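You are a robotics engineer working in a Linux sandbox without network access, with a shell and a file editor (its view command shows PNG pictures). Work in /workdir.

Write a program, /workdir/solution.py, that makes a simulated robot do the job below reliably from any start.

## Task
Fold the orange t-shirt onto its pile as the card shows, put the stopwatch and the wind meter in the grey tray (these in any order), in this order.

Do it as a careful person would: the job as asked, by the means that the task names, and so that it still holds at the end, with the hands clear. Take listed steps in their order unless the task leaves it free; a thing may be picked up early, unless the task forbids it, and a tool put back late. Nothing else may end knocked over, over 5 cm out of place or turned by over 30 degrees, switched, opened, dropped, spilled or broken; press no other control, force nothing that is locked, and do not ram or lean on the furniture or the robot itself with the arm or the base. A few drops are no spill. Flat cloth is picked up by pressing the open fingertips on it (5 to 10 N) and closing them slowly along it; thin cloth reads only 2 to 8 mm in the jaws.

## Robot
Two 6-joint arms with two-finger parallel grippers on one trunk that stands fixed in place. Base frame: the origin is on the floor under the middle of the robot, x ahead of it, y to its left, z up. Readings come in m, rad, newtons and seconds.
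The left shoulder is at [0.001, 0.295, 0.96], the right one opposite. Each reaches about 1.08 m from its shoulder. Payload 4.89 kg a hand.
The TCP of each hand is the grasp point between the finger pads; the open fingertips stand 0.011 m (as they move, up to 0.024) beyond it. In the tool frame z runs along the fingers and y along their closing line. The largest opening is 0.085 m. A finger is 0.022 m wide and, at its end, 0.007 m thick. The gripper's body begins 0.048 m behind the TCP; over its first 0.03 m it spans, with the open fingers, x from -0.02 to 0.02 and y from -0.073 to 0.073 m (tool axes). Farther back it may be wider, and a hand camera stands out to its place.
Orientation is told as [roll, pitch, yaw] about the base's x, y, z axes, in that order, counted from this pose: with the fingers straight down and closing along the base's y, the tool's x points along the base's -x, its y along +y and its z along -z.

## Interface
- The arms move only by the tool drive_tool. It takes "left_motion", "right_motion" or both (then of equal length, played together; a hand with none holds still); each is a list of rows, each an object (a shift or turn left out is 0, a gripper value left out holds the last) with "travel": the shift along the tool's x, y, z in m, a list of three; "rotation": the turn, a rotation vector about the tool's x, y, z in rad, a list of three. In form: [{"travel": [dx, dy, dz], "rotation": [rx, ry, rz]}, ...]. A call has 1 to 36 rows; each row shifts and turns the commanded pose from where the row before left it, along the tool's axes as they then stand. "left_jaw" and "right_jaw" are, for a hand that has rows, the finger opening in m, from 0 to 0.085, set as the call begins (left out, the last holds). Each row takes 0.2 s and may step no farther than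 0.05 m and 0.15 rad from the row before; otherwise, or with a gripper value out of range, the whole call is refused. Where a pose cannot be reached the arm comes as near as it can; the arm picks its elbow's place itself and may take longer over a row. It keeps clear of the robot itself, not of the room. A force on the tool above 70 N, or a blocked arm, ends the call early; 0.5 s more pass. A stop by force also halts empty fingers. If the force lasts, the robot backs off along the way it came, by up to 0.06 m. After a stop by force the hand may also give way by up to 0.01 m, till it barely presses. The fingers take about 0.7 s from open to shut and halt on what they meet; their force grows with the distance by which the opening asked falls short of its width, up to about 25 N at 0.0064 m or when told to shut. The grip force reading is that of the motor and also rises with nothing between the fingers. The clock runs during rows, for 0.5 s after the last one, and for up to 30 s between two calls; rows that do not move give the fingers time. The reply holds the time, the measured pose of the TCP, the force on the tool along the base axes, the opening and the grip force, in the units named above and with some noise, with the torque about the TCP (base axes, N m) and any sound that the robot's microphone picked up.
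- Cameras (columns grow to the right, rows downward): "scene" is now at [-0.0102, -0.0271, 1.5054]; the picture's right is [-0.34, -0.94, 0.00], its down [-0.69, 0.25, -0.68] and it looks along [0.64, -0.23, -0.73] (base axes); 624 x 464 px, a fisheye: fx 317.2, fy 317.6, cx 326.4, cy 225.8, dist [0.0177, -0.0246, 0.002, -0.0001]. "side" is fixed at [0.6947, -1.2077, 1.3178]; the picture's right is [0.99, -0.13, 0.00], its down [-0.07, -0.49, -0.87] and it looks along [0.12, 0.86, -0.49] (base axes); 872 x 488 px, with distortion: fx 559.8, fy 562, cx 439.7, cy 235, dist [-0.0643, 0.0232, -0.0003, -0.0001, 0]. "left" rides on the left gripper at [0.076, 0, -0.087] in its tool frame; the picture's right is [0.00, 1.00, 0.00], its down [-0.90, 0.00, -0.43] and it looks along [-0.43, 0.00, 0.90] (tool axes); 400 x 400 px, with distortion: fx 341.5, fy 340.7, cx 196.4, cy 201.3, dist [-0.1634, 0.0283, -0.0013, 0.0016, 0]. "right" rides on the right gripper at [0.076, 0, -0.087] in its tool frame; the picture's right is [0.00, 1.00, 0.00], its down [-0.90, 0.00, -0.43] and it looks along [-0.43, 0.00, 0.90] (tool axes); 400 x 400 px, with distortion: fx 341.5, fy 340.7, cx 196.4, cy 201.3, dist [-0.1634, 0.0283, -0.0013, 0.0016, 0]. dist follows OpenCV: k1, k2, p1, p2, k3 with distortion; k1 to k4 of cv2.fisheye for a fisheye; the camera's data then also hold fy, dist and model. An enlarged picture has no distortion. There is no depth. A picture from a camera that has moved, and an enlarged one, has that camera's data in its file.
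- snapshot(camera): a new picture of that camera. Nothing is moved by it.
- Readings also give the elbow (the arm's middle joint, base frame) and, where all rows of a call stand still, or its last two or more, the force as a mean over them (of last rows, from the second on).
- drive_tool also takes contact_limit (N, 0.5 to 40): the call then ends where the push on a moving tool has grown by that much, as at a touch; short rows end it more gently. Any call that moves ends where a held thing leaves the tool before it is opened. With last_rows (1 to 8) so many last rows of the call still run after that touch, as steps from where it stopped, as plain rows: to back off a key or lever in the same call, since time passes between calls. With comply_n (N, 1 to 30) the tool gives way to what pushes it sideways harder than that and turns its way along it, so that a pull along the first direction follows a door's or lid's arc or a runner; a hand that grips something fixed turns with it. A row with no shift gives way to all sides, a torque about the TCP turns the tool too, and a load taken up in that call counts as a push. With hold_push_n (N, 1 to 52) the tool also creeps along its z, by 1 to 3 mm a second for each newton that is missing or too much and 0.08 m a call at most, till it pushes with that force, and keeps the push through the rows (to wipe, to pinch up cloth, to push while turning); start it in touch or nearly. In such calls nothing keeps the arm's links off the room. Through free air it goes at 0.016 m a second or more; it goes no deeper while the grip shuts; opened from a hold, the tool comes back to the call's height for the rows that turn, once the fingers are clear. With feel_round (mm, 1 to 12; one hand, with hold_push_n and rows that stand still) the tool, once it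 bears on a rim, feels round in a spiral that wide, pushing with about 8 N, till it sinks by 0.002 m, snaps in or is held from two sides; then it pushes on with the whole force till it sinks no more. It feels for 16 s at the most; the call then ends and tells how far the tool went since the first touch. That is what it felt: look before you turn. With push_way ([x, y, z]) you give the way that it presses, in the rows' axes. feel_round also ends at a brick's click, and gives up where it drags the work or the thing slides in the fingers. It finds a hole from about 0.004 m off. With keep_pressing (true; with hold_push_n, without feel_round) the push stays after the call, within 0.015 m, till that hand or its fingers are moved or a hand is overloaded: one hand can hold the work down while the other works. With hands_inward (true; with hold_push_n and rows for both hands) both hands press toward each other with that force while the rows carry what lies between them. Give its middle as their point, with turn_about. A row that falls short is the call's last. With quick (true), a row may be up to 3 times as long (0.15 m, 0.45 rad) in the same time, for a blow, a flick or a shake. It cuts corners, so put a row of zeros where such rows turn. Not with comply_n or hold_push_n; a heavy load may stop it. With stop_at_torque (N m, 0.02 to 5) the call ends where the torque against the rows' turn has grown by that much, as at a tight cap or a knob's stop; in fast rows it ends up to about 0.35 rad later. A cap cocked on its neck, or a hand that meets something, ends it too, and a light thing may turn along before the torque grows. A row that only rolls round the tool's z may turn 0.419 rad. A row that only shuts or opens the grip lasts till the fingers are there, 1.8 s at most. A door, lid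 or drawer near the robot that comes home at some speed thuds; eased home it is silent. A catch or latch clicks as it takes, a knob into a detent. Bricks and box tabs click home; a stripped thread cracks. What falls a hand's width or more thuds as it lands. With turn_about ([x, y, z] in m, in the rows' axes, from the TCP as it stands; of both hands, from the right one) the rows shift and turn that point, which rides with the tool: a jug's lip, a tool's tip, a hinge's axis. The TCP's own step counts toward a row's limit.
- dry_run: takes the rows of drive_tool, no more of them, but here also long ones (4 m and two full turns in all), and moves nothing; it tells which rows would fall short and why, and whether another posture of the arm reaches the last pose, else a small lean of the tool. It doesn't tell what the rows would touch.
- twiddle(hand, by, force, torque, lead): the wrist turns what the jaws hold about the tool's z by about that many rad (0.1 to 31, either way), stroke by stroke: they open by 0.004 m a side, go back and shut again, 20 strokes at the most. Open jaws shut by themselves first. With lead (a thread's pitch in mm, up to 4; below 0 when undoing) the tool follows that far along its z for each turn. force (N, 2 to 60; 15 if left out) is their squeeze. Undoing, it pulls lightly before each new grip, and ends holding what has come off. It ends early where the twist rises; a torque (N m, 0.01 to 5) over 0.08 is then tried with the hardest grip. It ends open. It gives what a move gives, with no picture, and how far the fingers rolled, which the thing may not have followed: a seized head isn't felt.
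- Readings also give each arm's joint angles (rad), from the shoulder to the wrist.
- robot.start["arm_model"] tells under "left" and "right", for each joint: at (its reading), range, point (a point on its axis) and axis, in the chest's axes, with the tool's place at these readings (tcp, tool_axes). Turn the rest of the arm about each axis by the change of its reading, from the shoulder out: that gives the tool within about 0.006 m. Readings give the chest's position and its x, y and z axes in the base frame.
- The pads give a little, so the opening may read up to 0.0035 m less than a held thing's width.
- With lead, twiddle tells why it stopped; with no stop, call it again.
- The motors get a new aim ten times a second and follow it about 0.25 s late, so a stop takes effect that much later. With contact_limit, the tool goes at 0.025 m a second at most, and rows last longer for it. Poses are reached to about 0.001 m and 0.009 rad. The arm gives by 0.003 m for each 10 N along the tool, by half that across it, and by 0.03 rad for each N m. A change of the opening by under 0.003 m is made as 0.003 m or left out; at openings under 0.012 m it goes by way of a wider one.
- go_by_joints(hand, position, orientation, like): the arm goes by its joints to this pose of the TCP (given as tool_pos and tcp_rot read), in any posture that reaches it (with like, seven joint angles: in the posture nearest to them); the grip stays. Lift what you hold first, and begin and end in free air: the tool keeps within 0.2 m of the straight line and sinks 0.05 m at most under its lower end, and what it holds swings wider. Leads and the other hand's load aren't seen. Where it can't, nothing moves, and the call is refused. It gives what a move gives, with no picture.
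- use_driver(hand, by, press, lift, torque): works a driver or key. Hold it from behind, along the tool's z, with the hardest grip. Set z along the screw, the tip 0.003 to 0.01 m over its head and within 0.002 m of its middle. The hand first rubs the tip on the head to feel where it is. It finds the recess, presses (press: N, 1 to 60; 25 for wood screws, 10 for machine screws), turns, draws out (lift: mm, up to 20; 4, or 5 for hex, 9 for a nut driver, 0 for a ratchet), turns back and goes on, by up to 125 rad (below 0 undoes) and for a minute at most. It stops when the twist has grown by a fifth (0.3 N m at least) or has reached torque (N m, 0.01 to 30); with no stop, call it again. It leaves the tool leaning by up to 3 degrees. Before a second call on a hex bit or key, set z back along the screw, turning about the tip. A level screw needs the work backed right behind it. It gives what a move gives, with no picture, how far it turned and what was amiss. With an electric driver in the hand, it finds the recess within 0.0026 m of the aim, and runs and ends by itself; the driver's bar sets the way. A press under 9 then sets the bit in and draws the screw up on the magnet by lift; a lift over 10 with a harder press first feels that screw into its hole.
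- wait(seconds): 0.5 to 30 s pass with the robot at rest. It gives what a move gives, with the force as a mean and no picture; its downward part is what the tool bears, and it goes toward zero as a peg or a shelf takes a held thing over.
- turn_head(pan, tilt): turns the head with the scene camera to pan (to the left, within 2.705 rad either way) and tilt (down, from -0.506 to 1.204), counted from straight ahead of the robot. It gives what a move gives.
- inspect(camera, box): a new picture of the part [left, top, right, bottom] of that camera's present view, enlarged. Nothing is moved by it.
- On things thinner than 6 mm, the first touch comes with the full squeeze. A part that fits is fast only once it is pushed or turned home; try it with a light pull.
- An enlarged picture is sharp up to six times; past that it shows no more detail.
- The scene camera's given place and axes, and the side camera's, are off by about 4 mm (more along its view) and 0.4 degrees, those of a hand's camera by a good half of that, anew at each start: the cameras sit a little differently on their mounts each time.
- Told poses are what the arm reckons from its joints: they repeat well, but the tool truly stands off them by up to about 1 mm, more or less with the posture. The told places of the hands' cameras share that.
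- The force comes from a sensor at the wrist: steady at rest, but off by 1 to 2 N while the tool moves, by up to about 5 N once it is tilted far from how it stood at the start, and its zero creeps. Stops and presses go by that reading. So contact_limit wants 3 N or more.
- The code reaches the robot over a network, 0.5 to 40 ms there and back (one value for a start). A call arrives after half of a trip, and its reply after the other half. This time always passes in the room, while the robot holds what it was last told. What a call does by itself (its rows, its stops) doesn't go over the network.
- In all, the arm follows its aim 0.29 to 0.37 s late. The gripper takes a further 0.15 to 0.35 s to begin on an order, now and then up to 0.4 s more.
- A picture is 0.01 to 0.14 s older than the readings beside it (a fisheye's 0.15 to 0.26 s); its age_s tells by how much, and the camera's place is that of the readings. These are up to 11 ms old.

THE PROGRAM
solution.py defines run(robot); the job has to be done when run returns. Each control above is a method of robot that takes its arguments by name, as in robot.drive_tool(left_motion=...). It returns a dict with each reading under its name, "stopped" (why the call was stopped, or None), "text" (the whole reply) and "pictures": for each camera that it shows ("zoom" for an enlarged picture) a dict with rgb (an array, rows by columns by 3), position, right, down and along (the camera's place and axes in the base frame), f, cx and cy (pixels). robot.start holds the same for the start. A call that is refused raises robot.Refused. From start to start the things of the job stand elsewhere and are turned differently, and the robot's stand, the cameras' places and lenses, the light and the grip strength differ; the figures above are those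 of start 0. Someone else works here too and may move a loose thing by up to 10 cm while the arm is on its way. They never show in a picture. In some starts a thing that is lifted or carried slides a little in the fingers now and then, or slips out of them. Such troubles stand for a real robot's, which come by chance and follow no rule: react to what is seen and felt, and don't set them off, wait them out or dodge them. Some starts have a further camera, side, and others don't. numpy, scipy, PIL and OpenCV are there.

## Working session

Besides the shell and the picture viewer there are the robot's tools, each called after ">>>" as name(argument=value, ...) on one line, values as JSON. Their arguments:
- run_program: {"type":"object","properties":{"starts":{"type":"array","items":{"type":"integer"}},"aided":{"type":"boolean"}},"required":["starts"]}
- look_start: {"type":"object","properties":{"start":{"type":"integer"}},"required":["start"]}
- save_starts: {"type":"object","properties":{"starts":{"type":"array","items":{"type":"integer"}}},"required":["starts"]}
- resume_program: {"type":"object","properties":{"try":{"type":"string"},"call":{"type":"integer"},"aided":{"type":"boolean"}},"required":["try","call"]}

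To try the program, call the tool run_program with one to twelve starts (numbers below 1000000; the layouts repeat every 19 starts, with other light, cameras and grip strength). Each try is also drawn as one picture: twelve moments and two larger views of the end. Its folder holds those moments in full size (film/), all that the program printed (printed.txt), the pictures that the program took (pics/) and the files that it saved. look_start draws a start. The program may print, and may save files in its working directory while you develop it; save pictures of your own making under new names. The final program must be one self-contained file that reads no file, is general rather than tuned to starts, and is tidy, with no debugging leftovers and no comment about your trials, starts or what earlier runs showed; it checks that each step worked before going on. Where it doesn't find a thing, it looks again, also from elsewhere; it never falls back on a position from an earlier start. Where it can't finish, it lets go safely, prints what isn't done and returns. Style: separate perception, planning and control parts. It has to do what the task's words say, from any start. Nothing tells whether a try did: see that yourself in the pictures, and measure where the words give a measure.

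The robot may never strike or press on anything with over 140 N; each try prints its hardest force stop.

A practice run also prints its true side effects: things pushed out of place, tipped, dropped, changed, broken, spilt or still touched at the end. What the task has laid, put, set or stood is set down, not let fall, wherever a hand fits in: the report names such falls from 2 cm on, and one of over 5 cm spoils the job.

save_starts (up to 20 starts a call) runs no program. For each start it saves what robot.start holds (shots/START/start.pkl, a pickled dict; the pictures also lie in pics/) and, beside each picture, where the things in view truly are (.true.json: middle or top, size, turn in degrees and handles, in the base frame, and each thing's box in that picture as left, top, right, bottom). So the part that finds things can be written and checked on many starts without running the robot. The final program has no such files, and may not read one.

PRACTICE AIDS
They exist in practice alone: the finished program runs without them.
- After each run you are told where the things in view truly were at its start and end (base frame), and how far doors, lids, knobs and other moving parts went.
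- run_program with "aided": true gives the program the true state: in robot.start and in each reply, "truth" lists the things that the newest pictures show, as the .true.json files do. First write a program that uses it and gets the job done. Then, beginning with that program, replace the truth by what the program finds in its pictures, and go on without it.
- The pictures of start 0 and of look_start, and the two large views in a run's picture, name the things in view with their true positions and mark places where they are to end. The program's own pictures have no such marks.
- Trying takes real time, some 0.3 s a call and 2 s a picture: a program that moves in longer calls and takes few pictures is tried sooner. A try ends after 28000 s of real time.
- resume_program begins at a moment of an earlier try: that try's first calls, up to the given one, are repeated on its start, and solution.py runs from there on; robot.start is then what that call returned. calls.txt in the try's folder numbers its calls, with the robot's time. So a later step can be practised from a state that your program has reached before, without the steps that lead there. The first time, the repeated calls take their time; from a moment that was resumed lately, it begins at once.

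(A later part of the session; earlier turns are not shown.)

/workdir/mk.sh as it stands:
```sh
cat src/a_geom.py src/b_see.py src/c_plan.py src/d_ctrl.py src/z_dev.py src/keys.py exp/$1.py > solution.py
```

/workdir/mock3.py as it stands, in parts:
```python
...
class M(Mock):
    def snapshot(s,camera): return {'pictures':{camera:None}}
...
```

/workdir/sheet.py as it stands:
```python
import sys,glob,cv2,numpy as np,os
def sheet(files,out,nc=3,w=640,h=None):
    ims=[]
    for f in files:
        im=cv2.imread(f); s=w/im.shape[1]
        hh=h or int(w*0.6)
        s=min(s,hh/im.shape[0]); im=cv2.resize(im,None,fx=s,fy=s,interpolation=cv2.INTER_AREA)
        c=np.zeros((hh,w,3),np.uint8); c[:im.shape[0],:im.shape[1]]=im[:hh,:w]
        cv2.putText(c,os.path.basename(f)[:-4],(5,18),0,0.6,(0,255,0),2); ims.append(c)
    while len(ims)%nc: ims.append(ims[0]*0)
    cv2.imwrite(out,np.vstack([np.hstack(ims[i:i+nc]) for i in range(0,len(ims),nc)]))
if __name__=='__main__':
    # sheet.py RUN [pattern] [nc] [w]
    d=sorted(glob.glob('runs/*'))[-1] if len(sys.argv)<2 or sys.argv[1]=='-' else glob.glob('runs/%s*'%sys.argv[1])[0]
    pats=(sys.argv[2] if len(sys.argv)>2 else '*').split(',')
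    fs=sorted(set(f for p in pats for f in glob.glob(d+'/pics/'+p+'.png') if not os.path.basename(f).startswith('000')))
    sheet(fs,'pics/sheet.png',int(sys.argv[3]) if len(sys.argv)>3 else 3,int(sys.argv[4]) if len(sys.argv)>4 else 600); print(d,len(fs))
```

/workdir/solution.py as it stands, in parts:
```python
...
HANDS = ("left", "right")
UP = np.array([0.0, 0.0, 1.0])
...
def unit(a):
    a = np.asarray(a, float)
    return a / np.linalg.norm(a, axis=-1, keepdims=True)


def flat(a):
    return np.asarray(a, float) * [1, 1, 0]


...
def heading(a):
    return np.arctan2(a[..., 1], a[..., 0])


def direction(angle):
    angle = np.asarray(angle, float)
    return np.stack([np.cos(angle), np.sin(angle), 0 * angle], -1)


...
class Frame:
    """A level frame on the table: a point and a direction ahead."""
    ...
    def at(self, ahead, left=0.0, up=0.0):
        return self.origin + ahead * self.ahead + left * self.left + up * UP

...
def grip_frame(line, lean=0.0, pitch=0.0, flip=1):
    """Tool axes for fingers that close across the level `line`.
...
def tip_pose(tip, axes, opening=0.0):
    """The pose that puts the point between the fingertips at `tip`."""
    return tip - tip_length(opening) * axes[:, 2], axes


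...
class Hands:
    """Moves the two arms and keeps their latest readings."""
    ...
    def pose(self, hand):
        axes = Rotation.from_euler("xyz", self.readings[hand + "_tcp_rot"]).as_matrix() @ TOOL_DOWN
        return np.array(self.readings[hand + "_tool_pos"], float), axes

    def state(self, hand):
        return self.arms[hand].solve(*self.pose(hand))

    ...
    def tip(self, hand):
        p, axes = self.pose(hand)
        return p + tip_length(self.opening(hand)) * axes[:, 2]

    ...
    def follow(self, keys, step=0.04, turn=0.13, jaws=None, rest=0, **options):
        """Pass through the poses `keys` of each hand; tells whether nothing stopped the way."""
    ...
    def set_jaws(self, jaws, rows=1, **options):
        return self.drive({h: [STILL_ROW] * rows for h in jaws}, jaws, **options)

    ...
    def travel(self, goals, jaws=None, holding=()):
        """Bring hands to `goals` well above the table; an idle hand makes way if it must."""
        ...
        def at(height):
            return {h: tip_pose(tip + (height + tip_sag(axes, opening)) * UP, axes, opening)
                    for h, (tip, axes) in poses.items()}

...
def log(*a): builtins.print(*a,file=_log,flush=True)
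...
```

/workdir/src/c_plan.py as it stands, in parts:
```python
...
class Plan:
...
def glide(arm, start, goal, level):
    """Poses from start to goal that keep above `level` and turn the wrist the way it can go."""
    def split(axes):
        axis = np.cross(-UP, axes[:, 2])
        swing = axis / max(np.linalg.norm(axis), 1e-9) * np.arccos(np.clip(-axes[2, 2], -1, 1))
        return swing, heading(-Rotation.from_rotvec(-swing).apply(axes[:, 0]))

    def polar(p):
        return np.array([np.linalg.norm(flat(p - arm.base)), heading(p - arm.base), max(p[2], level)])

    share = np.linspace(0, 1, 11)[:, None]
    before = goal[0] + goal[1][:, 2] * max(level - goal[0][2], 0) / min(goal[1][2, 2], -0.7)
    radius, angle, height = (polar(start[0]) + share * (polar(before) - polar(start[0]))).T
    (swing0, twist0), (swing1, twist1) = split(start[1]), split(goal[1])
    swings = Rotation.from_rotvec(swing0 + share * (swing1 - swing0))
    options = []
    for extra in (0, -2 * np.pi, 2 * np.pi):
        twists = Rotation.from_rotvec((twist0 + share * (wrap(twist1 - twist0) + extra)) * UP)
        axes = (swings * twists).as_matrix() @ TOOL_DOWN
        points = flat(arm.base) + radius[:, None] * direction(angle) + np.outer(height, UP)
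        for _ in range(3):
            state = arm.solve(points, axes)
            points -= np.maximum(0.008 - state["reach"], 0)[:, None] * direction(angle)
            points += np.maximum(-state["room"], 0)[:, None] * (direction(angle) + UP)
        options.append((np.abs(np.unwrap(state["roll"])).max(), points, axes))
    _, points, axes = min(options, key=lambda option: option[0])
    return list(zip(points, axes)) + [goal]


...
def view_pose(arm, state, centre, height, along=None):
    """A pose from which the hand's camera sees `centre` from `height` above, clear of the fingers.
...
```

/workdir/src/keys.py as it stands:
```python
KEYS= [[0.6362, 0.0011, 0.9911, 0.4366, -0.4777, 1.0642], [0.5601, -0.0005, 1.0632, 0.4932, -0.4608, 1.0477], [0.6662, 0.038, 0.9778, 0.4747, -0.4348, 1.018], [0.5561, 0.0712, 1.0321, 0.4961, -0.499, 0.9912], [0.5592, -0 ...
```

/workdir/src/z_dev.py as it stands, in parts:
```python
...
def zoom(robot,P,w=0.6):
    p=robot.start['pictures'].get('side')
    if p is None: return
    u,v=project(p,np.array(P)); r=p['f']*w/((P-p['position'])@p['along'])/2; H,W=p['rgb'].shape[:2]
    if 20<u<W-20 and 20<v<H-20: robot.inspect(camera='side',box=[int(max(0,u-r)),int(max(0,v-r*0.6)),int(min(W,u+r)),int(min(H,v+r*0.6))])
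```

```bash
cd /workdir && cut -c1-170 runs/017_start8/log.txt; python3 -c "
from sheet import sheet; import glob
sheet(sorted(glob.glob('runs/017_start8/pics/*zoom.png'))[-5:],'/tmp/s.png',3,500,320)"
```

```text
True
PILE  start [([0.7, 0.256], 86), ([0.703, 0.286], 82)]
WANT  [0.764 0.438] 38 off 0.070 miss 0.001
PLAN cost 2.69 slack -0.000 {'left': 1} left cpu 0.1
travel<push t=166.5 r=738 |l [0.476, 0.433, 0.757] F[0.5, 0.4, 0.6] op 0.0851 g 0 |r [0.427, -0.621, 1.108] F[0.0, 0.8, 0.2] op 0.0241 g 0 
push<main t=179.2 r=882 |l [0.262, 0.632, 0.756] F[-0.4, -0.6, 0.4] op 0.0851 g 0 
push<main t=180.9 r=890 |l [0.257, 0.592, 0.851] F[0.2, 0.1, -0.4] op 0.0851 g 0 
PILE  pushed [([0.767, 0.436], 46), ([0.764, 0.439], 50)]
WANT  [0.839 0.355] 20 off 0.070 miss 0.001
PLAN cost 0.00 slack 0.066 {'left': 1} left cpu 0.0
travel<push t=184.5 r=898 |l [0.18, 0.805, 0.761] F[1.9, 0.8, 17.2] op 0.0843 g 0 
push<main t=192.1 r=988 |l [0.344, 0.845, 0.76] F[-8.0, 0.1, 22.4] op 0.0843 g 0 
push<main t=193.6 r=993 |l [0.312, 0.862, 0.841] F[-0.7, -1.3, 0.2] op 0.0851 g 0 
PILE  pushed [([0.811, 0.349], 9), ([0.814, 0.358], 13)]
WANT  [0.909 0.382] 5 off -0.008 miss 0.028
PLAN cost 0.18 slack -0.000 {'left': 1} left cpu 0.0
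travel<push t=197.2 r=1002 |l [0.331, 0.596, 0.757] F[-0.1, -0.2, 1.0] op 0.0851 g 0 
push<main t=203.0 r=1057 |l [0.383, 0.712, 0.757] F[-0.7, -1.6, 0.8] op 0.0851 g 0 
push<main t=204.5 r=1060 |l [0.358, 0.683, 0.85] F[-0.2, -0.1, -0.2] op 0.0851 g 0 
PILE  pushed [([0.905, 0.373], 3), ([0.91, 0.382], 7)]
WANT  [0.951 0.385] 2 off -0.018 miss 0.024
PLAN cost 0.00 slack 0.042 {'left': 1} left cpu 0.0
travel<push t=208.1 r=1069 |l [0.373, 0.68, 0.756] F[0.2, -0.6, 0.4] op 0.0851 g 0 
push<main t=211.7 r=1099 |l [0.414, 0.742, 0.757] F[-1.1, -1.8, 3.1] op 0.0851 g 0 
push<main t=213.1 r=1107 |l [0.386, 0.711, 0.849] F[-0.2, -0.5, -0.1] op 0.0851 g 0 
PILE  pushed [([0.946, 0.375], -1), ([0.953, 0.38], 3)]
WANT  [0.976 0.382] 2 off -0.058 miss 0.027
PLAN cost 0.00 slack 0.066 {'left': 1} left cpu 0.0
travel<push t=216.7 r=1115 |l [0.411, 0.699, 0.757] F[0.4, -0.7, 0.2] op 0.0851 g 0 
push<main t=219.7 r=1134 |l [0.453, 0.738, 0.756] F[-0.6, -1.8, 0.8] op 0.0851 g 0 
push<main t=221.1 r=1137 |l [0.426, 0.71, 0.851] F[0.0, -0.3, -0.3] op 0.0851 g 0 
PILE  pushed [([0.975, 0.375], -1), ([0.981, 0.38], 3)]Traceback (most recent call last):
  File "<string>", line 3, in <module>
    sheet(sorted(glob.glob('runs/017_start8/pics/*zoom.png'))[-5:],'/tmp/s.png',3,500,320)
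    ~~~~~^^^^^^^^^^^^^^^^^^^^^^^^^^^^^^^^^^^^^^^^^^^^^^^^^^^^^^^^^^^^^^^^^^^^^^^^^^^^^^^^^
  File "/workdir/sheet.py", line 11, in sheet
    cv2.imwrite(out,np.vstack([np.hstack(ims[i:i+nc]) for i in range(0,len(ims),nc)]))
                    ~~~~~~~~~^^^^^^^^^^^^^^^^^^^^^^^^^^^^^^^^^^^^^^^^^^^^^^^^^^^^^^^^
    return _nx.concatenate(arrs, 0, dtype=dtype, casting=casting)
           ~~~~~~~~~~~~~~~^^^^^^^^^^^^^^^^^^^^^^^^^^^^^^^^^^^^^^^
ValueError: need at least one array to concatenate
```

View /tmp/s.png

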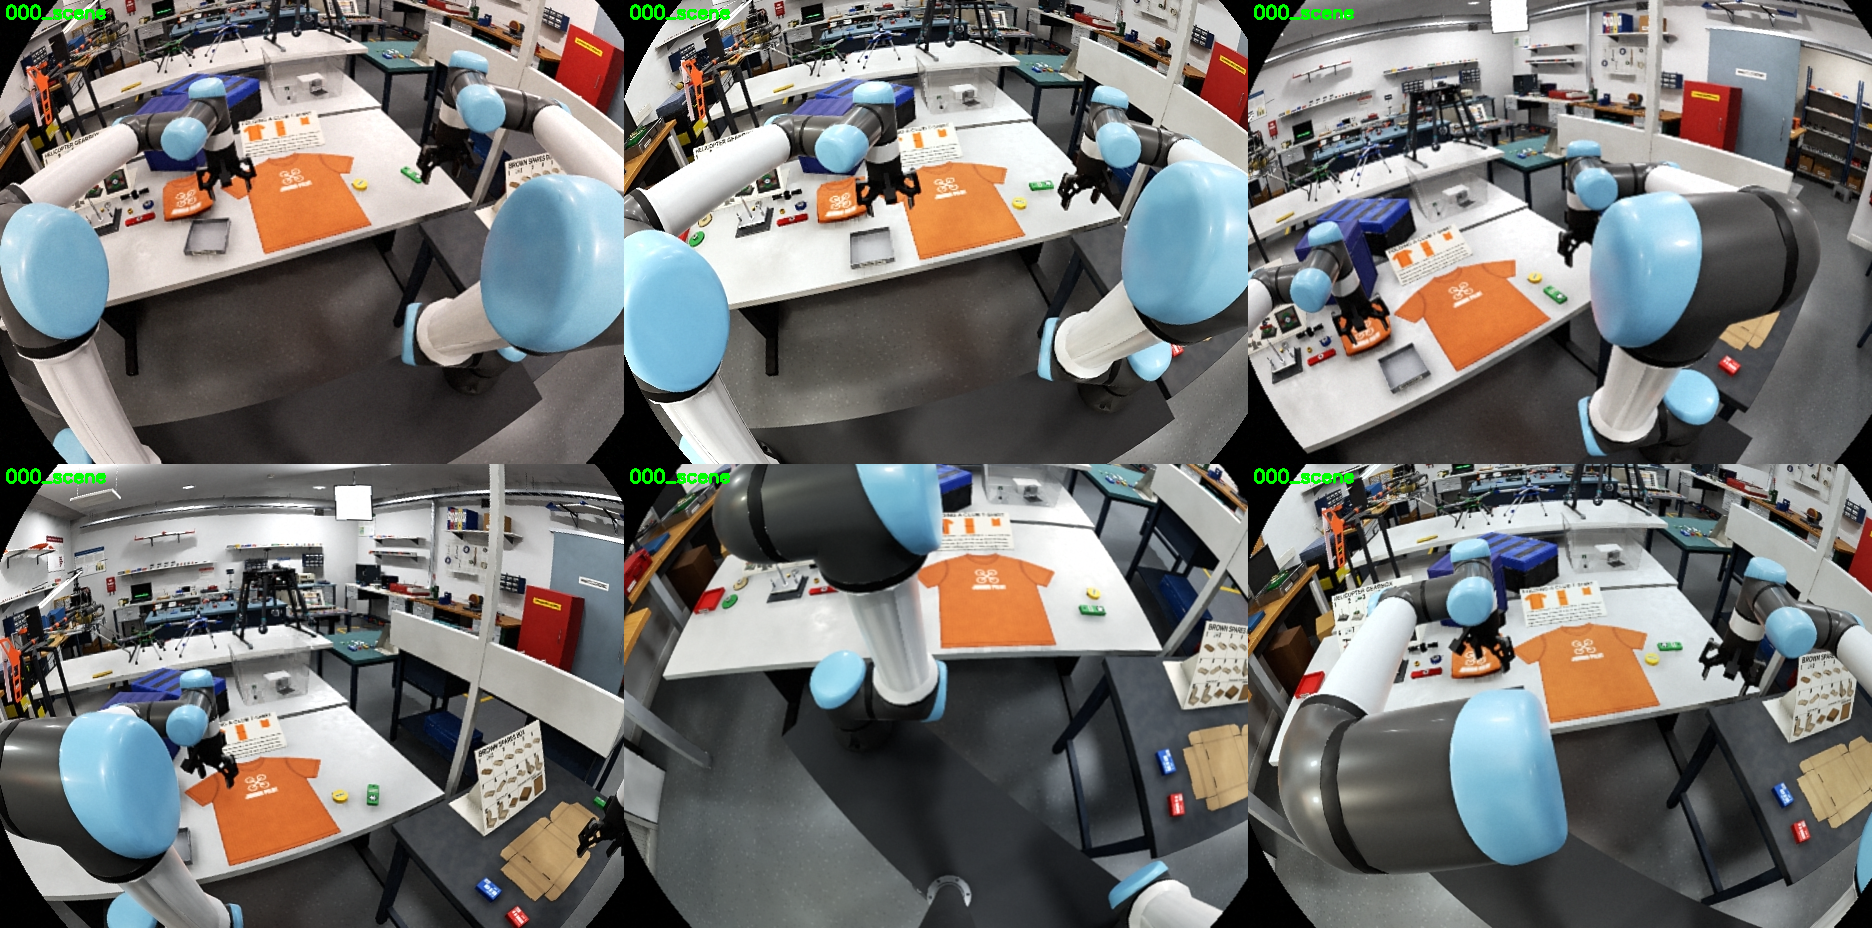

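```bash
cd /workdir && python3 - <<'E'
s=open('src/c_plan.py').read()
old=s[s.index("    def polar(p):"):s.index("    (swing0, twist0), (swing1, twist1)")]
new='''    share = np.linspace(0, 1, 11)[:, None]
    before = goal[0] + goal[1][:, 2] * max(level - goal[0][2], 0) / min(goal[1][2, 2], -0.7)
    ends = np.array([start[0], before])
    (near, far), (first, last) = np.linalg.norm(flat(ends - arm.base), axis=1), heading(ends - arm.base)
    sweep, along = np.clip(abs(last - first), 1e-3, 3), share[:, 0]
    radius = np.sin(sweep) / (np.sin((1 - along) * sweep) / near + np.sin(along * sweep) / far)
    radius, angle = np.maximum(radius, min(near, far, 0.45)), first + along * (last - first)
    height = np.interp(along, [0, 1], np.maximum(ends[:, 2], level))
'''
s=s.replace(old,new).replace('"""Poses from start to goal that keep above `level` and turn the wrist the way it can go."""','"""Poses from start to goal: straight, but round the shoulder, above `level`, the wrist turning the way it can."""')
open('src/c_plan.py','w').write(s)
E
cat > exp/e14.py <<'E'
import pickle
def main(robot):
    b=Hands(robot); b.table=0.74; out=[]
    def keep(tag,r,cam):
        p=dict(r['pictures'][cam]); p['truth']=r.get('truth'); p['poses']={h:b.pose(h) for h in HANDS}; p['tag']=tag; out.append(p)
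    def wide(h):
        o=direction(1.2*np.sign(b.arms[h].base[1])); return b.arms[h].base+0.42*o+0.2*UP,grip_frame(o)
    b.follow({h:[(np.array([*b.pose(h)[0][:2],1.14]),b.pose(h)[1])] for h in HANDS})
    b.travel({h:wide(h) for h in HANDS})
    for pan in (-0.8,0,0.8):
        robot.turn_head(pan=pan,tilt=0.8); keep('scene',robot.snapshot(camera='scene'),'scene')
    th={t['name']:t for t in sorted(robot.start['truth']+[t for p in out for t in p['truth']],key=lambda t:t['centre'][2])}
    for n,hs in (('orange t-shirt',[0.6]),('folded orange t-shirt',[0.4]),('open day tray',[0.45,0.3]),('stopwatch',[0.3]),('wind meter',[0.3])):
        c=np.array(th[n]['centre']); h=min(HANDS,key=lambda h:np.linalg.norm(c-b.arms[h].base))
        for z in hs:
            b.travel({h:view_pose(b.arms[h],b.state(h),c,z,None)},{h:0.085}); keep(n,robot.snapshot(camera=h),h)
    t=th['orange t-shirt']; c=np.array(t['own_corners']); hem=(c[0]+c[1])/2; hem[2]=0.74
    S=Frame(hem,heading(np.array(t['neck'])-hem)); h='left'; c=S.at(0.1,0.8)
    b.travel({h:view_pose(b.arms[h],b.state(h),c,0.55,None)},{h:0.085}); keep('park',robot.snapshot(camera=h),h)
    R=grip_frame(unit(flat(c-b.arms[h].base))); b.travel({h:tip_pose(c+0.04*UP,R,0.085)}); b.follow({h:[tip_pose(c-0.03*UP,R,0.085)]},0.004,contact_limit=4); log('TOUCH ',b.tip(h)[2].round(4),b.readings[h+'_force'])
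    b.set_jaws({h:0.085},3,hold_push_n=3); log('TOUCH ',b.tip(h)[2].round(4),b.readings[h+'_force']); b.follow({h:[tip_pose(c+0.1*UP,R,0.085)]})
    pickle.dump({'pics':out,'model':robot.start['arm_model'],'chest':robot.start['chest position']},open('data.pkl','wb'))
def run(robot):
    try: main(robot)
    except Exception:
        import traceback; log(traceback.format_exc())
E
sh mk.sh e14; python3 -m py_compile solution.py
```

```text
(no output)
```

>>> run_program(starts=[19,23,25,27,30,32,35,48], aided=true)

```text
start 19: the program ran to its end; ended at 12 s after 8 calls; force stops 0; side effects: none; picture: runs/018_start19/film.png
truly, at the start (base frame, m): orange t-shirt middle [0.869, -0.23, 0.742], its own corners (two of the hem, then the upper outer ends) [[0.609, -0.047, 0.742], [0.609, -0.412, 0.743], [0.996, -0.504, 0.743], [0.996, 0.045, 0.743]], the middle of its top edge [1.093, -0.23, 0.742], 100% lying open; stopwatch middle [0.806, -0.457, 0.749], turned -58.0 degrees; grey tray top [0.738, 0.119, 0.744], turned -106.0 degrees; wind meter middle [0.794, -0.681, 0.749], turned 108.0 degrees; open day tray middle [0.738, 0.119, 0.752], turned -106.0 degrees; spare receiver pack middle [0.19, -0.67, 0.74], turned 5.0 degrees; leaflet middle [0.449, -1.03, 0.863], turned -90.0 degrees; spare servo pack middle [0.06, -0.67, 0.74], turned -6.0 degrees; folded orange t-shirt middle [0.97, 0.178, 0.771], turned -89.0 degrees; folded orange t-shirt middle [0.978, 0.182, 0.75], turned -91.0 degrees
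truly, at the end (base frame, m): orange t-shirt middle [0.869, -0.23, 0.742], its own corners (two of the hem, then the upper outer ends) [[0.609, -0.047, 0.742], [0.609, -0.412, 0.743], [0.996, -0.504, 0.743], [0.996, 0.045, 0.743]], the middle of its top edge [1.093, -0.23, 0.742], 100% lying open; stopwatch middle [0.806, -0.457, 0.749], turned -58.0 degrees; grey tray top [0.738, 0.119, 0.744], turned -106.0 degrees; wind meter middle [0.794, -0.681, 0.749], turned 108.0 degrees; spare receiver pack middle [0.19, -0.67, 0.74], turned 5.0 degrees

start 23: the program ran to its end; ended at 11 s after 8 calls; force stops 0; side effects: none; picture: runs/018_start23/film.png
truly, at the start (base frame, m): orange t-shirt middle [0.869, -0.28, 0.742], its own corners (two of the hem, then the upper outer ends) [[0.609, -0.097, 0.742], [0.61, -0.462, 0.743], [0.996, -0.554, 0.743], [0.996, -0.005, 0.743]], the middle of its top edge [1.093, -0.28, 0.742], 100% lying open; stopwatch middle [0.759, -0.508, 0.749], turned -118.0 degrees; grey tray top [0.698, 0.044, 0.744], turned -93.0 degrees; wind meter middle [0.833, -0.644, 0.749], turned 173.0 degrees; open day tray middle [0.698, 0.044, 0.752], turned -93.0 degrees
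truly, at the end (base frame, m): orange t-shirt middle [0.869, -0.28, 0.742], its own corners (two of the hem, then the upper outer ends) [[0.609, -0.097, 0.742], [0.61, -0.462, 0.743], [0.996, -0.554, 0.743], [0.996, -0.005, 0.743]], the middle of its top edge [1.093, -0.28, 0.742], 100% lying open; stopwatch middle [0.759, -0.508, 0.749], turned -118.0 degrees; grey tray top [0.698, 0.044, 0.744], turned -93.0 degrees; wind meter middle [0.833, -0.644, 0.749], turned 173.0 degrees; spare receiver pack middle [0.19, -0.72, 0.74], turned 5.0 degrees

start 25: the program ran to its end; ended at 12 s after 8 calls; force stops 0; side effects: none; picture: runs/018_start25/film.png
truly, at the start (base frame, m): orange t-shirt middle [0.869, -0.33, 0.742], its own corners (two of the hem, then the upper outer ends) [[0.609, -0.147, 0.742], [0.61, -0.512, 0.743], [0.996, -0.604, 0.743], [0.996, -0.055, 0.743]], the middle of its top edge [1.093, -0.33, 0.742], 100% lying open; stopwatch middle [0.822, -0.599, 0.749], turned -54.0 degrees; grey tray top [0.715, -0.002, 0.744], turned -88.0 degrees; wind meter middle [0.693, -0.597, 0.749], turned 92.0 degrees; open day tray middle [0.715, -0.002, 0.752], turned -88.0 degrees
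truly, at the end (base frame, m): orange t-shirt middle [0.869, -0.33, 0.742], its own corners (two of the hem, then the upper outer ends) [[0.609, -0.147, 0.742], [0.61, -0.512, 0.743], [0.996, -0.604, 0.743], [0.996, -0.055, 0.743]], the middle of its top edge [1.093, -0.33, 0.742], 100% lying open; stopwatch middle [0.822, -0.599, 0.749], turned -54.0 degrees; grey tray top [0.715, -0.002, 0.744], turned -88.0 degrees; wind meter middle [0.693, -0.597, 0.749], turned 92.0 degrees; spare receiver pack middle [0.19, -0.77, 0.74], turned 5.0 degrees; spare servo pack middle [0.06, -0.77, 0.74], turned -6.0 degrees

start 27: the program ran to its end; ended at 13 s after 8 calls; force stops 0; side effects: none; picture: runs/018_start27/film.png
truly, at the start (base frame, m): orange t-shirt middle [0.706, 0.523, 0.742], its own corners (two of the hem, then the upper outer ends) [[0.394, 0.468, 0.742], [0.652, 0.21, 0.743], [0.99, 0.418, 0.743], [0.602, 0.806, 0.743]], the middle of its top edge [0.865, 0.681, 0.742], 100% lying open; stopwatch middle [0.801, 0.263, 0.749], turned -46.0 degrees; grey tray top [0.351, 0.669, 0.744], turned -49.0 degrees; wind meter middle [0.847, 0.154, 0.749], turned 101.0 degrees; open day tray middle [0.351, 0.669, 0.752], turned -49.0 degrees; spare receiver pack middle [0.537, -0.269, 0.74], turned 50.0 degrees
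truly, at the end (base frame, m): orange t-shirt middle [0.706, 0.523, 0.742], its own corners (two of the hem, then the upper outer ends) [[0.394, 0.468, 0.742], [0.652, 0.21, 0.743], [0.99, 0.418, 0.743], [0.602, 0.806, 0.743]], the middle of its top edge [0.865, 0.681, 0.742], 100% lying open; stopwatch middle [0.801, 0.263, 0.749], turned -46.0 degrees; grey tray top [0.351, 0.669, 0.744], turned -49.0 degrees; wind meter middle [0.847, 0.154, 0.749], turned 101.0 degrees

start 30: the program ran to its end; ended at 13 s after 8 calls; force stops 0; side effects: none; picture: runs/018_start30/film.png
truly, at the start (base frame, m): orange t-shirt middle [0.706, 0.523, 0.742], its own corners (two of the hem, then the upper outer ends) [[0.394, 0.468, 0.742], [0.652, 0.21, 0.743], [0.99, 0.418, 0.743], [0.602, 0.806, 0.743]], the middle of its top edge [0.865, 0.681, 0.742], 100% lying open; stopwatch middle [0.982, 0.229, 0.749], turned 21.0 degrees; grey tray top [0.347, 0.62, 0.744], turned -45.0 degrees; wind meter middle [0.889, 0.19, 0.749], turned -137.0 degrees; open day tray middle [0.347, 0.62, 0.752], turned -45.0 degrees; spare receiver pack middle [0.537, -0.269, 0.74], turned 50.0 degrees; folded orange t-shirt middle [0.49, 0.882, 0.771], turned -44.0 degrees; folded orange t-shirt middle [0.493, 0.891, 0.75], turned -46.0 degrees
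truly, at the end (base frame, m): orange t-shirt middle [0.706, 0.523, 0.742], its own corners (two of the hem, then the upper outer ends) [[0.394, 0.468, 0.742], [0.652, 0.21, 0.743], [0.99, 0.418, 0.743], [0.602, 0.806, 0.743]], the middle of its top edge [0.865, 0.681, 0.742], 100% lying open; stopwatch middle [0.982, 0.229, 0.749], turned 21.0 degrees; grey tray top [0.347, 0.62, 0.744], turned -45.0 degrees; wind meter middle [0.889, 0.19, 0.749], turned -137.0 degrees

start 32: the program ran to its end; ended at 12 s after 8 calls; force stops 0; side effects: none; picture: runs/018_start32/film.png
truly, at the start (base frame, m): orange t-shirt middle [0.742, 0.487, 0.742], its own corners (two of the hem, then the upper outer ends) [[0.429, 0.433, 0.742], [0.687, 0.175, 0.743], [1.026, 0.383, 0.743], [0.637, 0.771, 0.743]], the middle of its top edge [0.9, 0.646, 0.742], 100% lying open; stopwatch middle [0.875, 0.29, 0.749], turned -65.0 degrees; grey tray top [0.398, 0.585, 0.744], turned -43.0 degrees; wind meter middle [0.992, 0.259, 0.749], turned 40.0 degrees; open day tray middle [0.398, 0.585, 0.752], turned -43.0 degrees; folded orange t-shirt middle [0.525, 0.846, 0.771], turned -44.0 degrees; folded orange t-shirt middle [0.528, 0.856, 0.75], turned -46.0 degrees; spare receiver pack middle [0.573, -0.304, 0.74], turned 50.0 degrees
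truly, at the end (base frame, m): orange t-shirt middle [0.742, 0.487, 0.742], its own corners (two of the hem, then the upper outer ends) [[0.429, 0.433, 0.742], [0.687, 0.175, 0.743], [1.026, 0.383, 0.743], [0.637, 0.771, 0.743]], the middle of its top edge [0.9, 0.646, 0.742], 100% lying open; stopwatch middle [0.875, 0.29, 0.749], turned -65.0 degrees; grey tray top [0.398, 0.585, 0.744], turned -43.0 degrees; wind meter middle [0.992, 0.259, 0.749], turned 40.0 degrees

start 35: the program ran to its end; ended at 12 s after 8 calls; force stops 0; side effects: none; picture: runs/018_start35/film.png
truly, at the start (base frame, m): orange t-shirt middle [0.869, -0.23, 0.742], its own corners (two of the hem, then the upper outer ends) [[0.609, -0.047, 0.742], [0.609, -0.412, 0.743], [0.996, -0.504, 0.743], [0.996, 0.045, 0.743]], the middle of its top edge [1.093, -0.23, 0.742], 100% lying open; stopwatch middle [0.864, -0.522, 0.749], turned -111.0 degrees; grey tray top [0.734, 0.089, 0.744], turned -94.0 degrees; wind meter middle [0.757, -0.481, 0.749], turned 70.0 degrees; open day tray middle [0.734, 0.089, 0.752], turned -94.0 degrees; folded orange t-shirt middle [0.97, 0.178, 0.771], turned -89.0 degrees; folded orange t-shirt middle [0.978, 0.182, 0.75], turned -91.0 degrees
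truly, at the end (base frame, m): orange t-shirt middle [0.869, -0.23, 0.742], its own corners (two of the hem, then the upper outer ends) [[0.609, -0.047, 0.742], [0.609, -0.412, 0.743], [0.996, -0.504, 0.743], [0.996, 0.045, 0.743]], the middle of its top edge [1.093, -0.23, 0.742], 100% lying open; stopwatch middle [0.864, -0.522, 0.749], turned -111.0 degrees; grey tray top [0.734, 0.089, 0.744], turned -94.0 degrees; wind meter middle [0.757, -0.481, 0.749], turned 70.0 degrees; spare receiver pack middle [0.19, -0.67, 0.74], turned 5.0 degrees

start 48: the program ran to its end; ended at 12 s after 8 calls; force stops 0; side effects: none; picture: runs/018_start48/film.png
truly, at the start (base frame, m): orange t-shirt middle [0.869, -0.28, 0.742], its own corners (two of the hem, then the upper outer ends) [[0.609, -0.097, 0.742], [0.61, -0.462, 0.743], [0.996, -0.554, 0.743], [0.996, -0.005, 0.743]], the middle of its top edge [1.093, -0.28, 0.742], 100% lying open; stopwatch middle [0.796, -0.565, 0.749], turned -108.0 degrees; grey tray top [0.733, 0.056, 0.744], turned -102.0 degrees; wind meter middle [0.689, -0.679, 0.749], turned -102.0 degrees; open day tray middle [0.733, 0.056, 0.752], turned -102.0 degrees
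truly, at the end (base frame, m): orange t-shirt middle [0.869, -0.28, 0.742], its own corners (two of the hem, then the upper outer ends) [[0.609, -0.097, 0.742], [0.61, -0.462, 0.743], [0.996, -0.554, 0.743], [0.996, -0.005, 0.743]], the middle of its top edge [1.093, -0.28, 0.742], 100% lying open; stopwatch middle [0.796, -0.565, 0.749], turned -108.0 degrees; grey tray top [0.733, 0.056, 0.744], turned -102.0 degrees; wind meter middle [0.689, -0.679, 0.749], turned -102.0 degrees; spare receiver pack middle [0.19, -0.72, 0.74], turned 5.0 degrees
```

```bash
cd /workdir && tail -4 runs/018_start19/log.txt | cut -c1-200; cat runs/018_start19/calls.txt; grep -A12 Traceback runs/018_start19/log.txt | cut -c1-150
```

```text
    th={t['name']:t for t in sorted(robot.start['truth']+[t for p in out for t in p['truth']],key=lambda t:t['centre'][2])}
                                                                                                           ~^^^^^^^^^^
KeyError: 'centre'

1 1.7 s drive_tool
2 7.5 s drive_tool
3 9.0 s turn_head
4 9.0 s snapshot
5 10.5 s turn_head
6 10.5 s snapshot
7 12.1 s turn_head
8 12.1 s snapshot
Traceback (most recent call last):
  File "solution.py", line 758, in run
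    try: main(robot)
         ~~~~^^^^^^^
  File "solution.py", line 746, in main
    th={t['name']:t for t in sorted(robot.start['truth']+[t for p in out for t in p['truth']],key=lambda t:t['centre'][2])}
                             ~~~~~~^^^^^^^^^^^^^^^^^^^^^^^^^^^^^^^^^^^^^^^^^^^^^^^^^^^^^^^^^^^^^^^^^^^^^^^^^^^^^^^^^^^^^^^
  File "solution.py", line 746, in <lambda>
    th={t['name']:t for t in sorted(robot.start['truth']+[t for p in out for t in p['truth']],key=lambda t:t['centre'][2])}
                                                                                                           ~^^^^^^^^^^
KeyError: 'centre'
```

```bash
cd /workdir && sed -i "s/for t in p\['truth'\]\]/for t in p['truth'] if 'centre' in t]/; s/sorted(robot.start\['truth'\]+\[t for p in out for t in p\['truth'\] if 'centre' in t\],/sorted([t for T in [robot.start['truth']]+[p['truth'] for p in out] for t in T if 'centre' in t],/" exp/e14.py && grep -n "th={" exp/e14.py && sh mk.sh e14; python3 -c "
from sheet import sheet; import glob
sheet([f for k in (19,27) for f in sorted(glob.glob('runs/018_start%d/pics/00[1-9]*scene.png'%k))],'/tmp/s.png',3,560,416)"
```

```text
12:    th={t['name']:t for t in sorted([t for T in [robot.start['truth']]+[p['truth'] for p in out] for t in T if 'centre' in t],key=lambda t:t['centre'][2])}
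```

View /tmp/s.png

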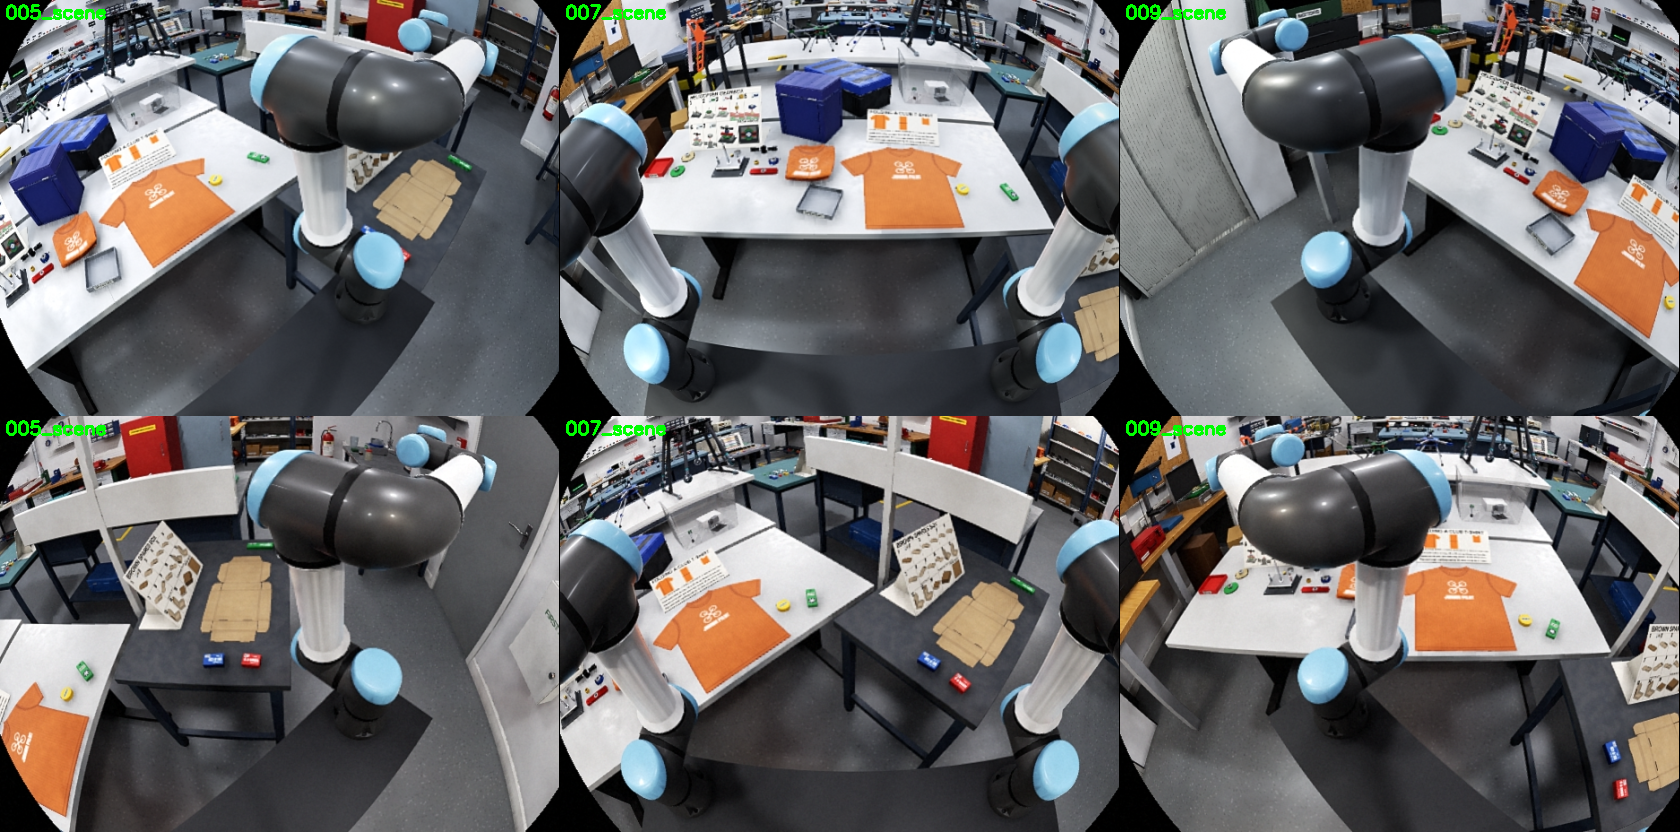

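>>> run_program(starts=[27], aided=true)

```text
start 27: the program ran to its end; ended at 18 s after 10 calls; force stops 0; side effects: none; picture: runs/019_start27/film.png
truly, at the start (base frame, m): orange t-shirt middle [0.706, 0.523, 0.742], its own corners (two of the hem, then the upper outer ends) [[0.394, 0.468, 0.742], [0.652, 0.21, 0.743], [0.99, 0.418, 0.743], [0.602, 0.806, 0.743]], the middle of its top edge [0.865, 0.681, 0.742], 100% lying open; stopwatch middle [0.801, 0.263, 0.749], turned -46.0 degrees; grey tray top [0.351, 0.669, 0.744], turned -49.0 degrees; wind meter middle [0.847, 0.154, 0.749], turned 101.0 degrees; open day tray middle [0.351, 0.669, 0.752], turned -49.0 degrees; spare receiver pack middle [0.537, -0.269, 0.74], turned 50.0 degrees
truly, at the end (base frame, m): orange t-shirt middle [0.706, 0.523, 0.742], its own corners (two of the hem, then the upper outer ends) [[0.394, 0.468, 0.742], [0.652, 0.21, 0.743], [0.99, 0.418, 0.743], [0.602, 0.806, 0.743]], the middle of its top edge [0.865, 0.681, 0.742], 100% lying open; stopwatch middle [0.801, 0.263, 0.749], turned -46.0 degrees; grey tray top [0.351, 0.669, 0.744], turned -49.0 degrees; wind meter middle [0.847, 0.154, 0.749], turned 101.0 degrees
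```

```bash
cd /workdir && python3 - <<'E'
s=open('exp/e14.py').read()
s=s.replace("    for n,hs in (","""    t=th['orange t-shirt']; c=np.array(t['own_corners']); hem=(c[0]+c[1])/2; hem[2]=0.74; S=Frame(hem,heading(np.array(t['neck'])-hem))
    th['folded orange t-shirt']={'centre':S.at(0.361,0.408,0.03)}; th.setdefault('open day tray',{'centre':S.at(0.11,0.33,0.01)})
    for n,hs in (""")
open('exp/e14.py','w').write(s)
E
sh mk.sh e14; tail -3 runs/019_start27/log.txt
```

```text
               ~~^^^
KeyError: 'folded orange t-shirt'
```

>>> run_program(starts=[27], aided=true)

```text
start 27: the program ran to its end; ended at 51 s after 26 calls; force stops 0; side effects: none; picture: runs/020_start27/film.png
truly, at the start (base frame, m): orange t-shirt middle [0.706, 0.523, 0.742], its own corners (two of the hem, then the upper outer ends) [[0.394, 0.468, 0.742], [0.652, 0.21, 0.743], [0.99, 0.418, 0.743], [0.602, 0.806, 0.743]], the middle of its top edge [0.865, 0.681, 0.742], 100% lying open; stopwatch middle [0.801, 0.263, 0.749], turned -46.0 degrees; grey tray top [0.351, 0.669, 0.744], turned -49.0 degrees; wind meter middle [0.847, 0.154, 0.749], turned 101.0 degrees; open day tray middle [0.351, 0.669, 0.752], turned -49.0 degrees; spare receiver pack middle [0.537, -0.269, 0.74], turned 50.0 degrees
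truly, at the end (base frame, m): orange t-shirt middle [0.706, 0.523, 0.742], its own corners (two of the hem, then the upper outer ends) [[0.394, 0.468, 0.742], [0.652, 0.21, 0.743], [0.99, 0.418, 0.743], [0.602, 0.806, 0.743]], the middle of its top edge [0.865, 0.681, 0.742], 100% lying open; stopwatch middle [0.801, 0.263, 0.749], turned -46.0 degrees; grey tray top [0.351, 0.669, 0.744], turned -49.0 degrees; wind meter middle [0.847, 0.154, 0.749], turned 101.0 degrees; bearing block middle [0.311, 0.997, 0.746], turned -45.0 degrees; shaft collar middle [0.322, 1.078, 0.747], turned -45.0 degrees; swash plate middle [0.382, 1.025, 0.749], turned -45.0 degrees; head thumb nut middle [0.297, 1.23, 0.746], turned 135.0 degrees; new gear middle [-0.004, 1.354, 0.751], turned -45.0 degrees; rotor head middle [0.396, 1.131, 0.755], turned -45.0 degrees
truly, parts that move: blue tool box lid turns from 0 (shut) to 100 (open) degrees: -0 at the start, -0 to -0 on the way, -0 at the end
```

```bash
cd /workdir && grep -v "^travel" runs/020_start27/log.txt | cut -c1-200; python3 -c "
from sheet import sheet; import glob
sheet(sorted(glob.glob('runs/020_start27/pics/0[1-9]*.png'))[-8:],'/tmp/s.png',4,400,400)"
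```

```text
main<run t=1.6 r=2 |l [0.419, 0.44, 1.139] F[0.1, 0.1, 0.2] op 0.0853 g 0 |r [0.56, -0.0, 1.14] F[0.1, 0.1, -0.2] op 0.0853 g 0 
main<run t=48.2 r=68 |l [0.027, 0.975, 0.75] F[-0.1, -0.4, 1.2] op 0.0853 g 0 [('stopped', "stopped in row 13 (left hand): the force on the tool changed by as much as was asked; the commanded pose now
TOUCH  0.7396 [-0.1, -0.4, 1.2]
set_jaws<main t=49.4 r=70 |l [0.027, 0.975, 0.75] F[0.3, -0.3, 2.9] op 0.0853 g 0 
TOUCH  0.7396 [0.3, -0.3, 2.9]
main<run t=50.7 r=71 |l [0.028, 0.976, 0.85] F[0.2, 0.0, -0.2] op 0.0853 g 0 
```

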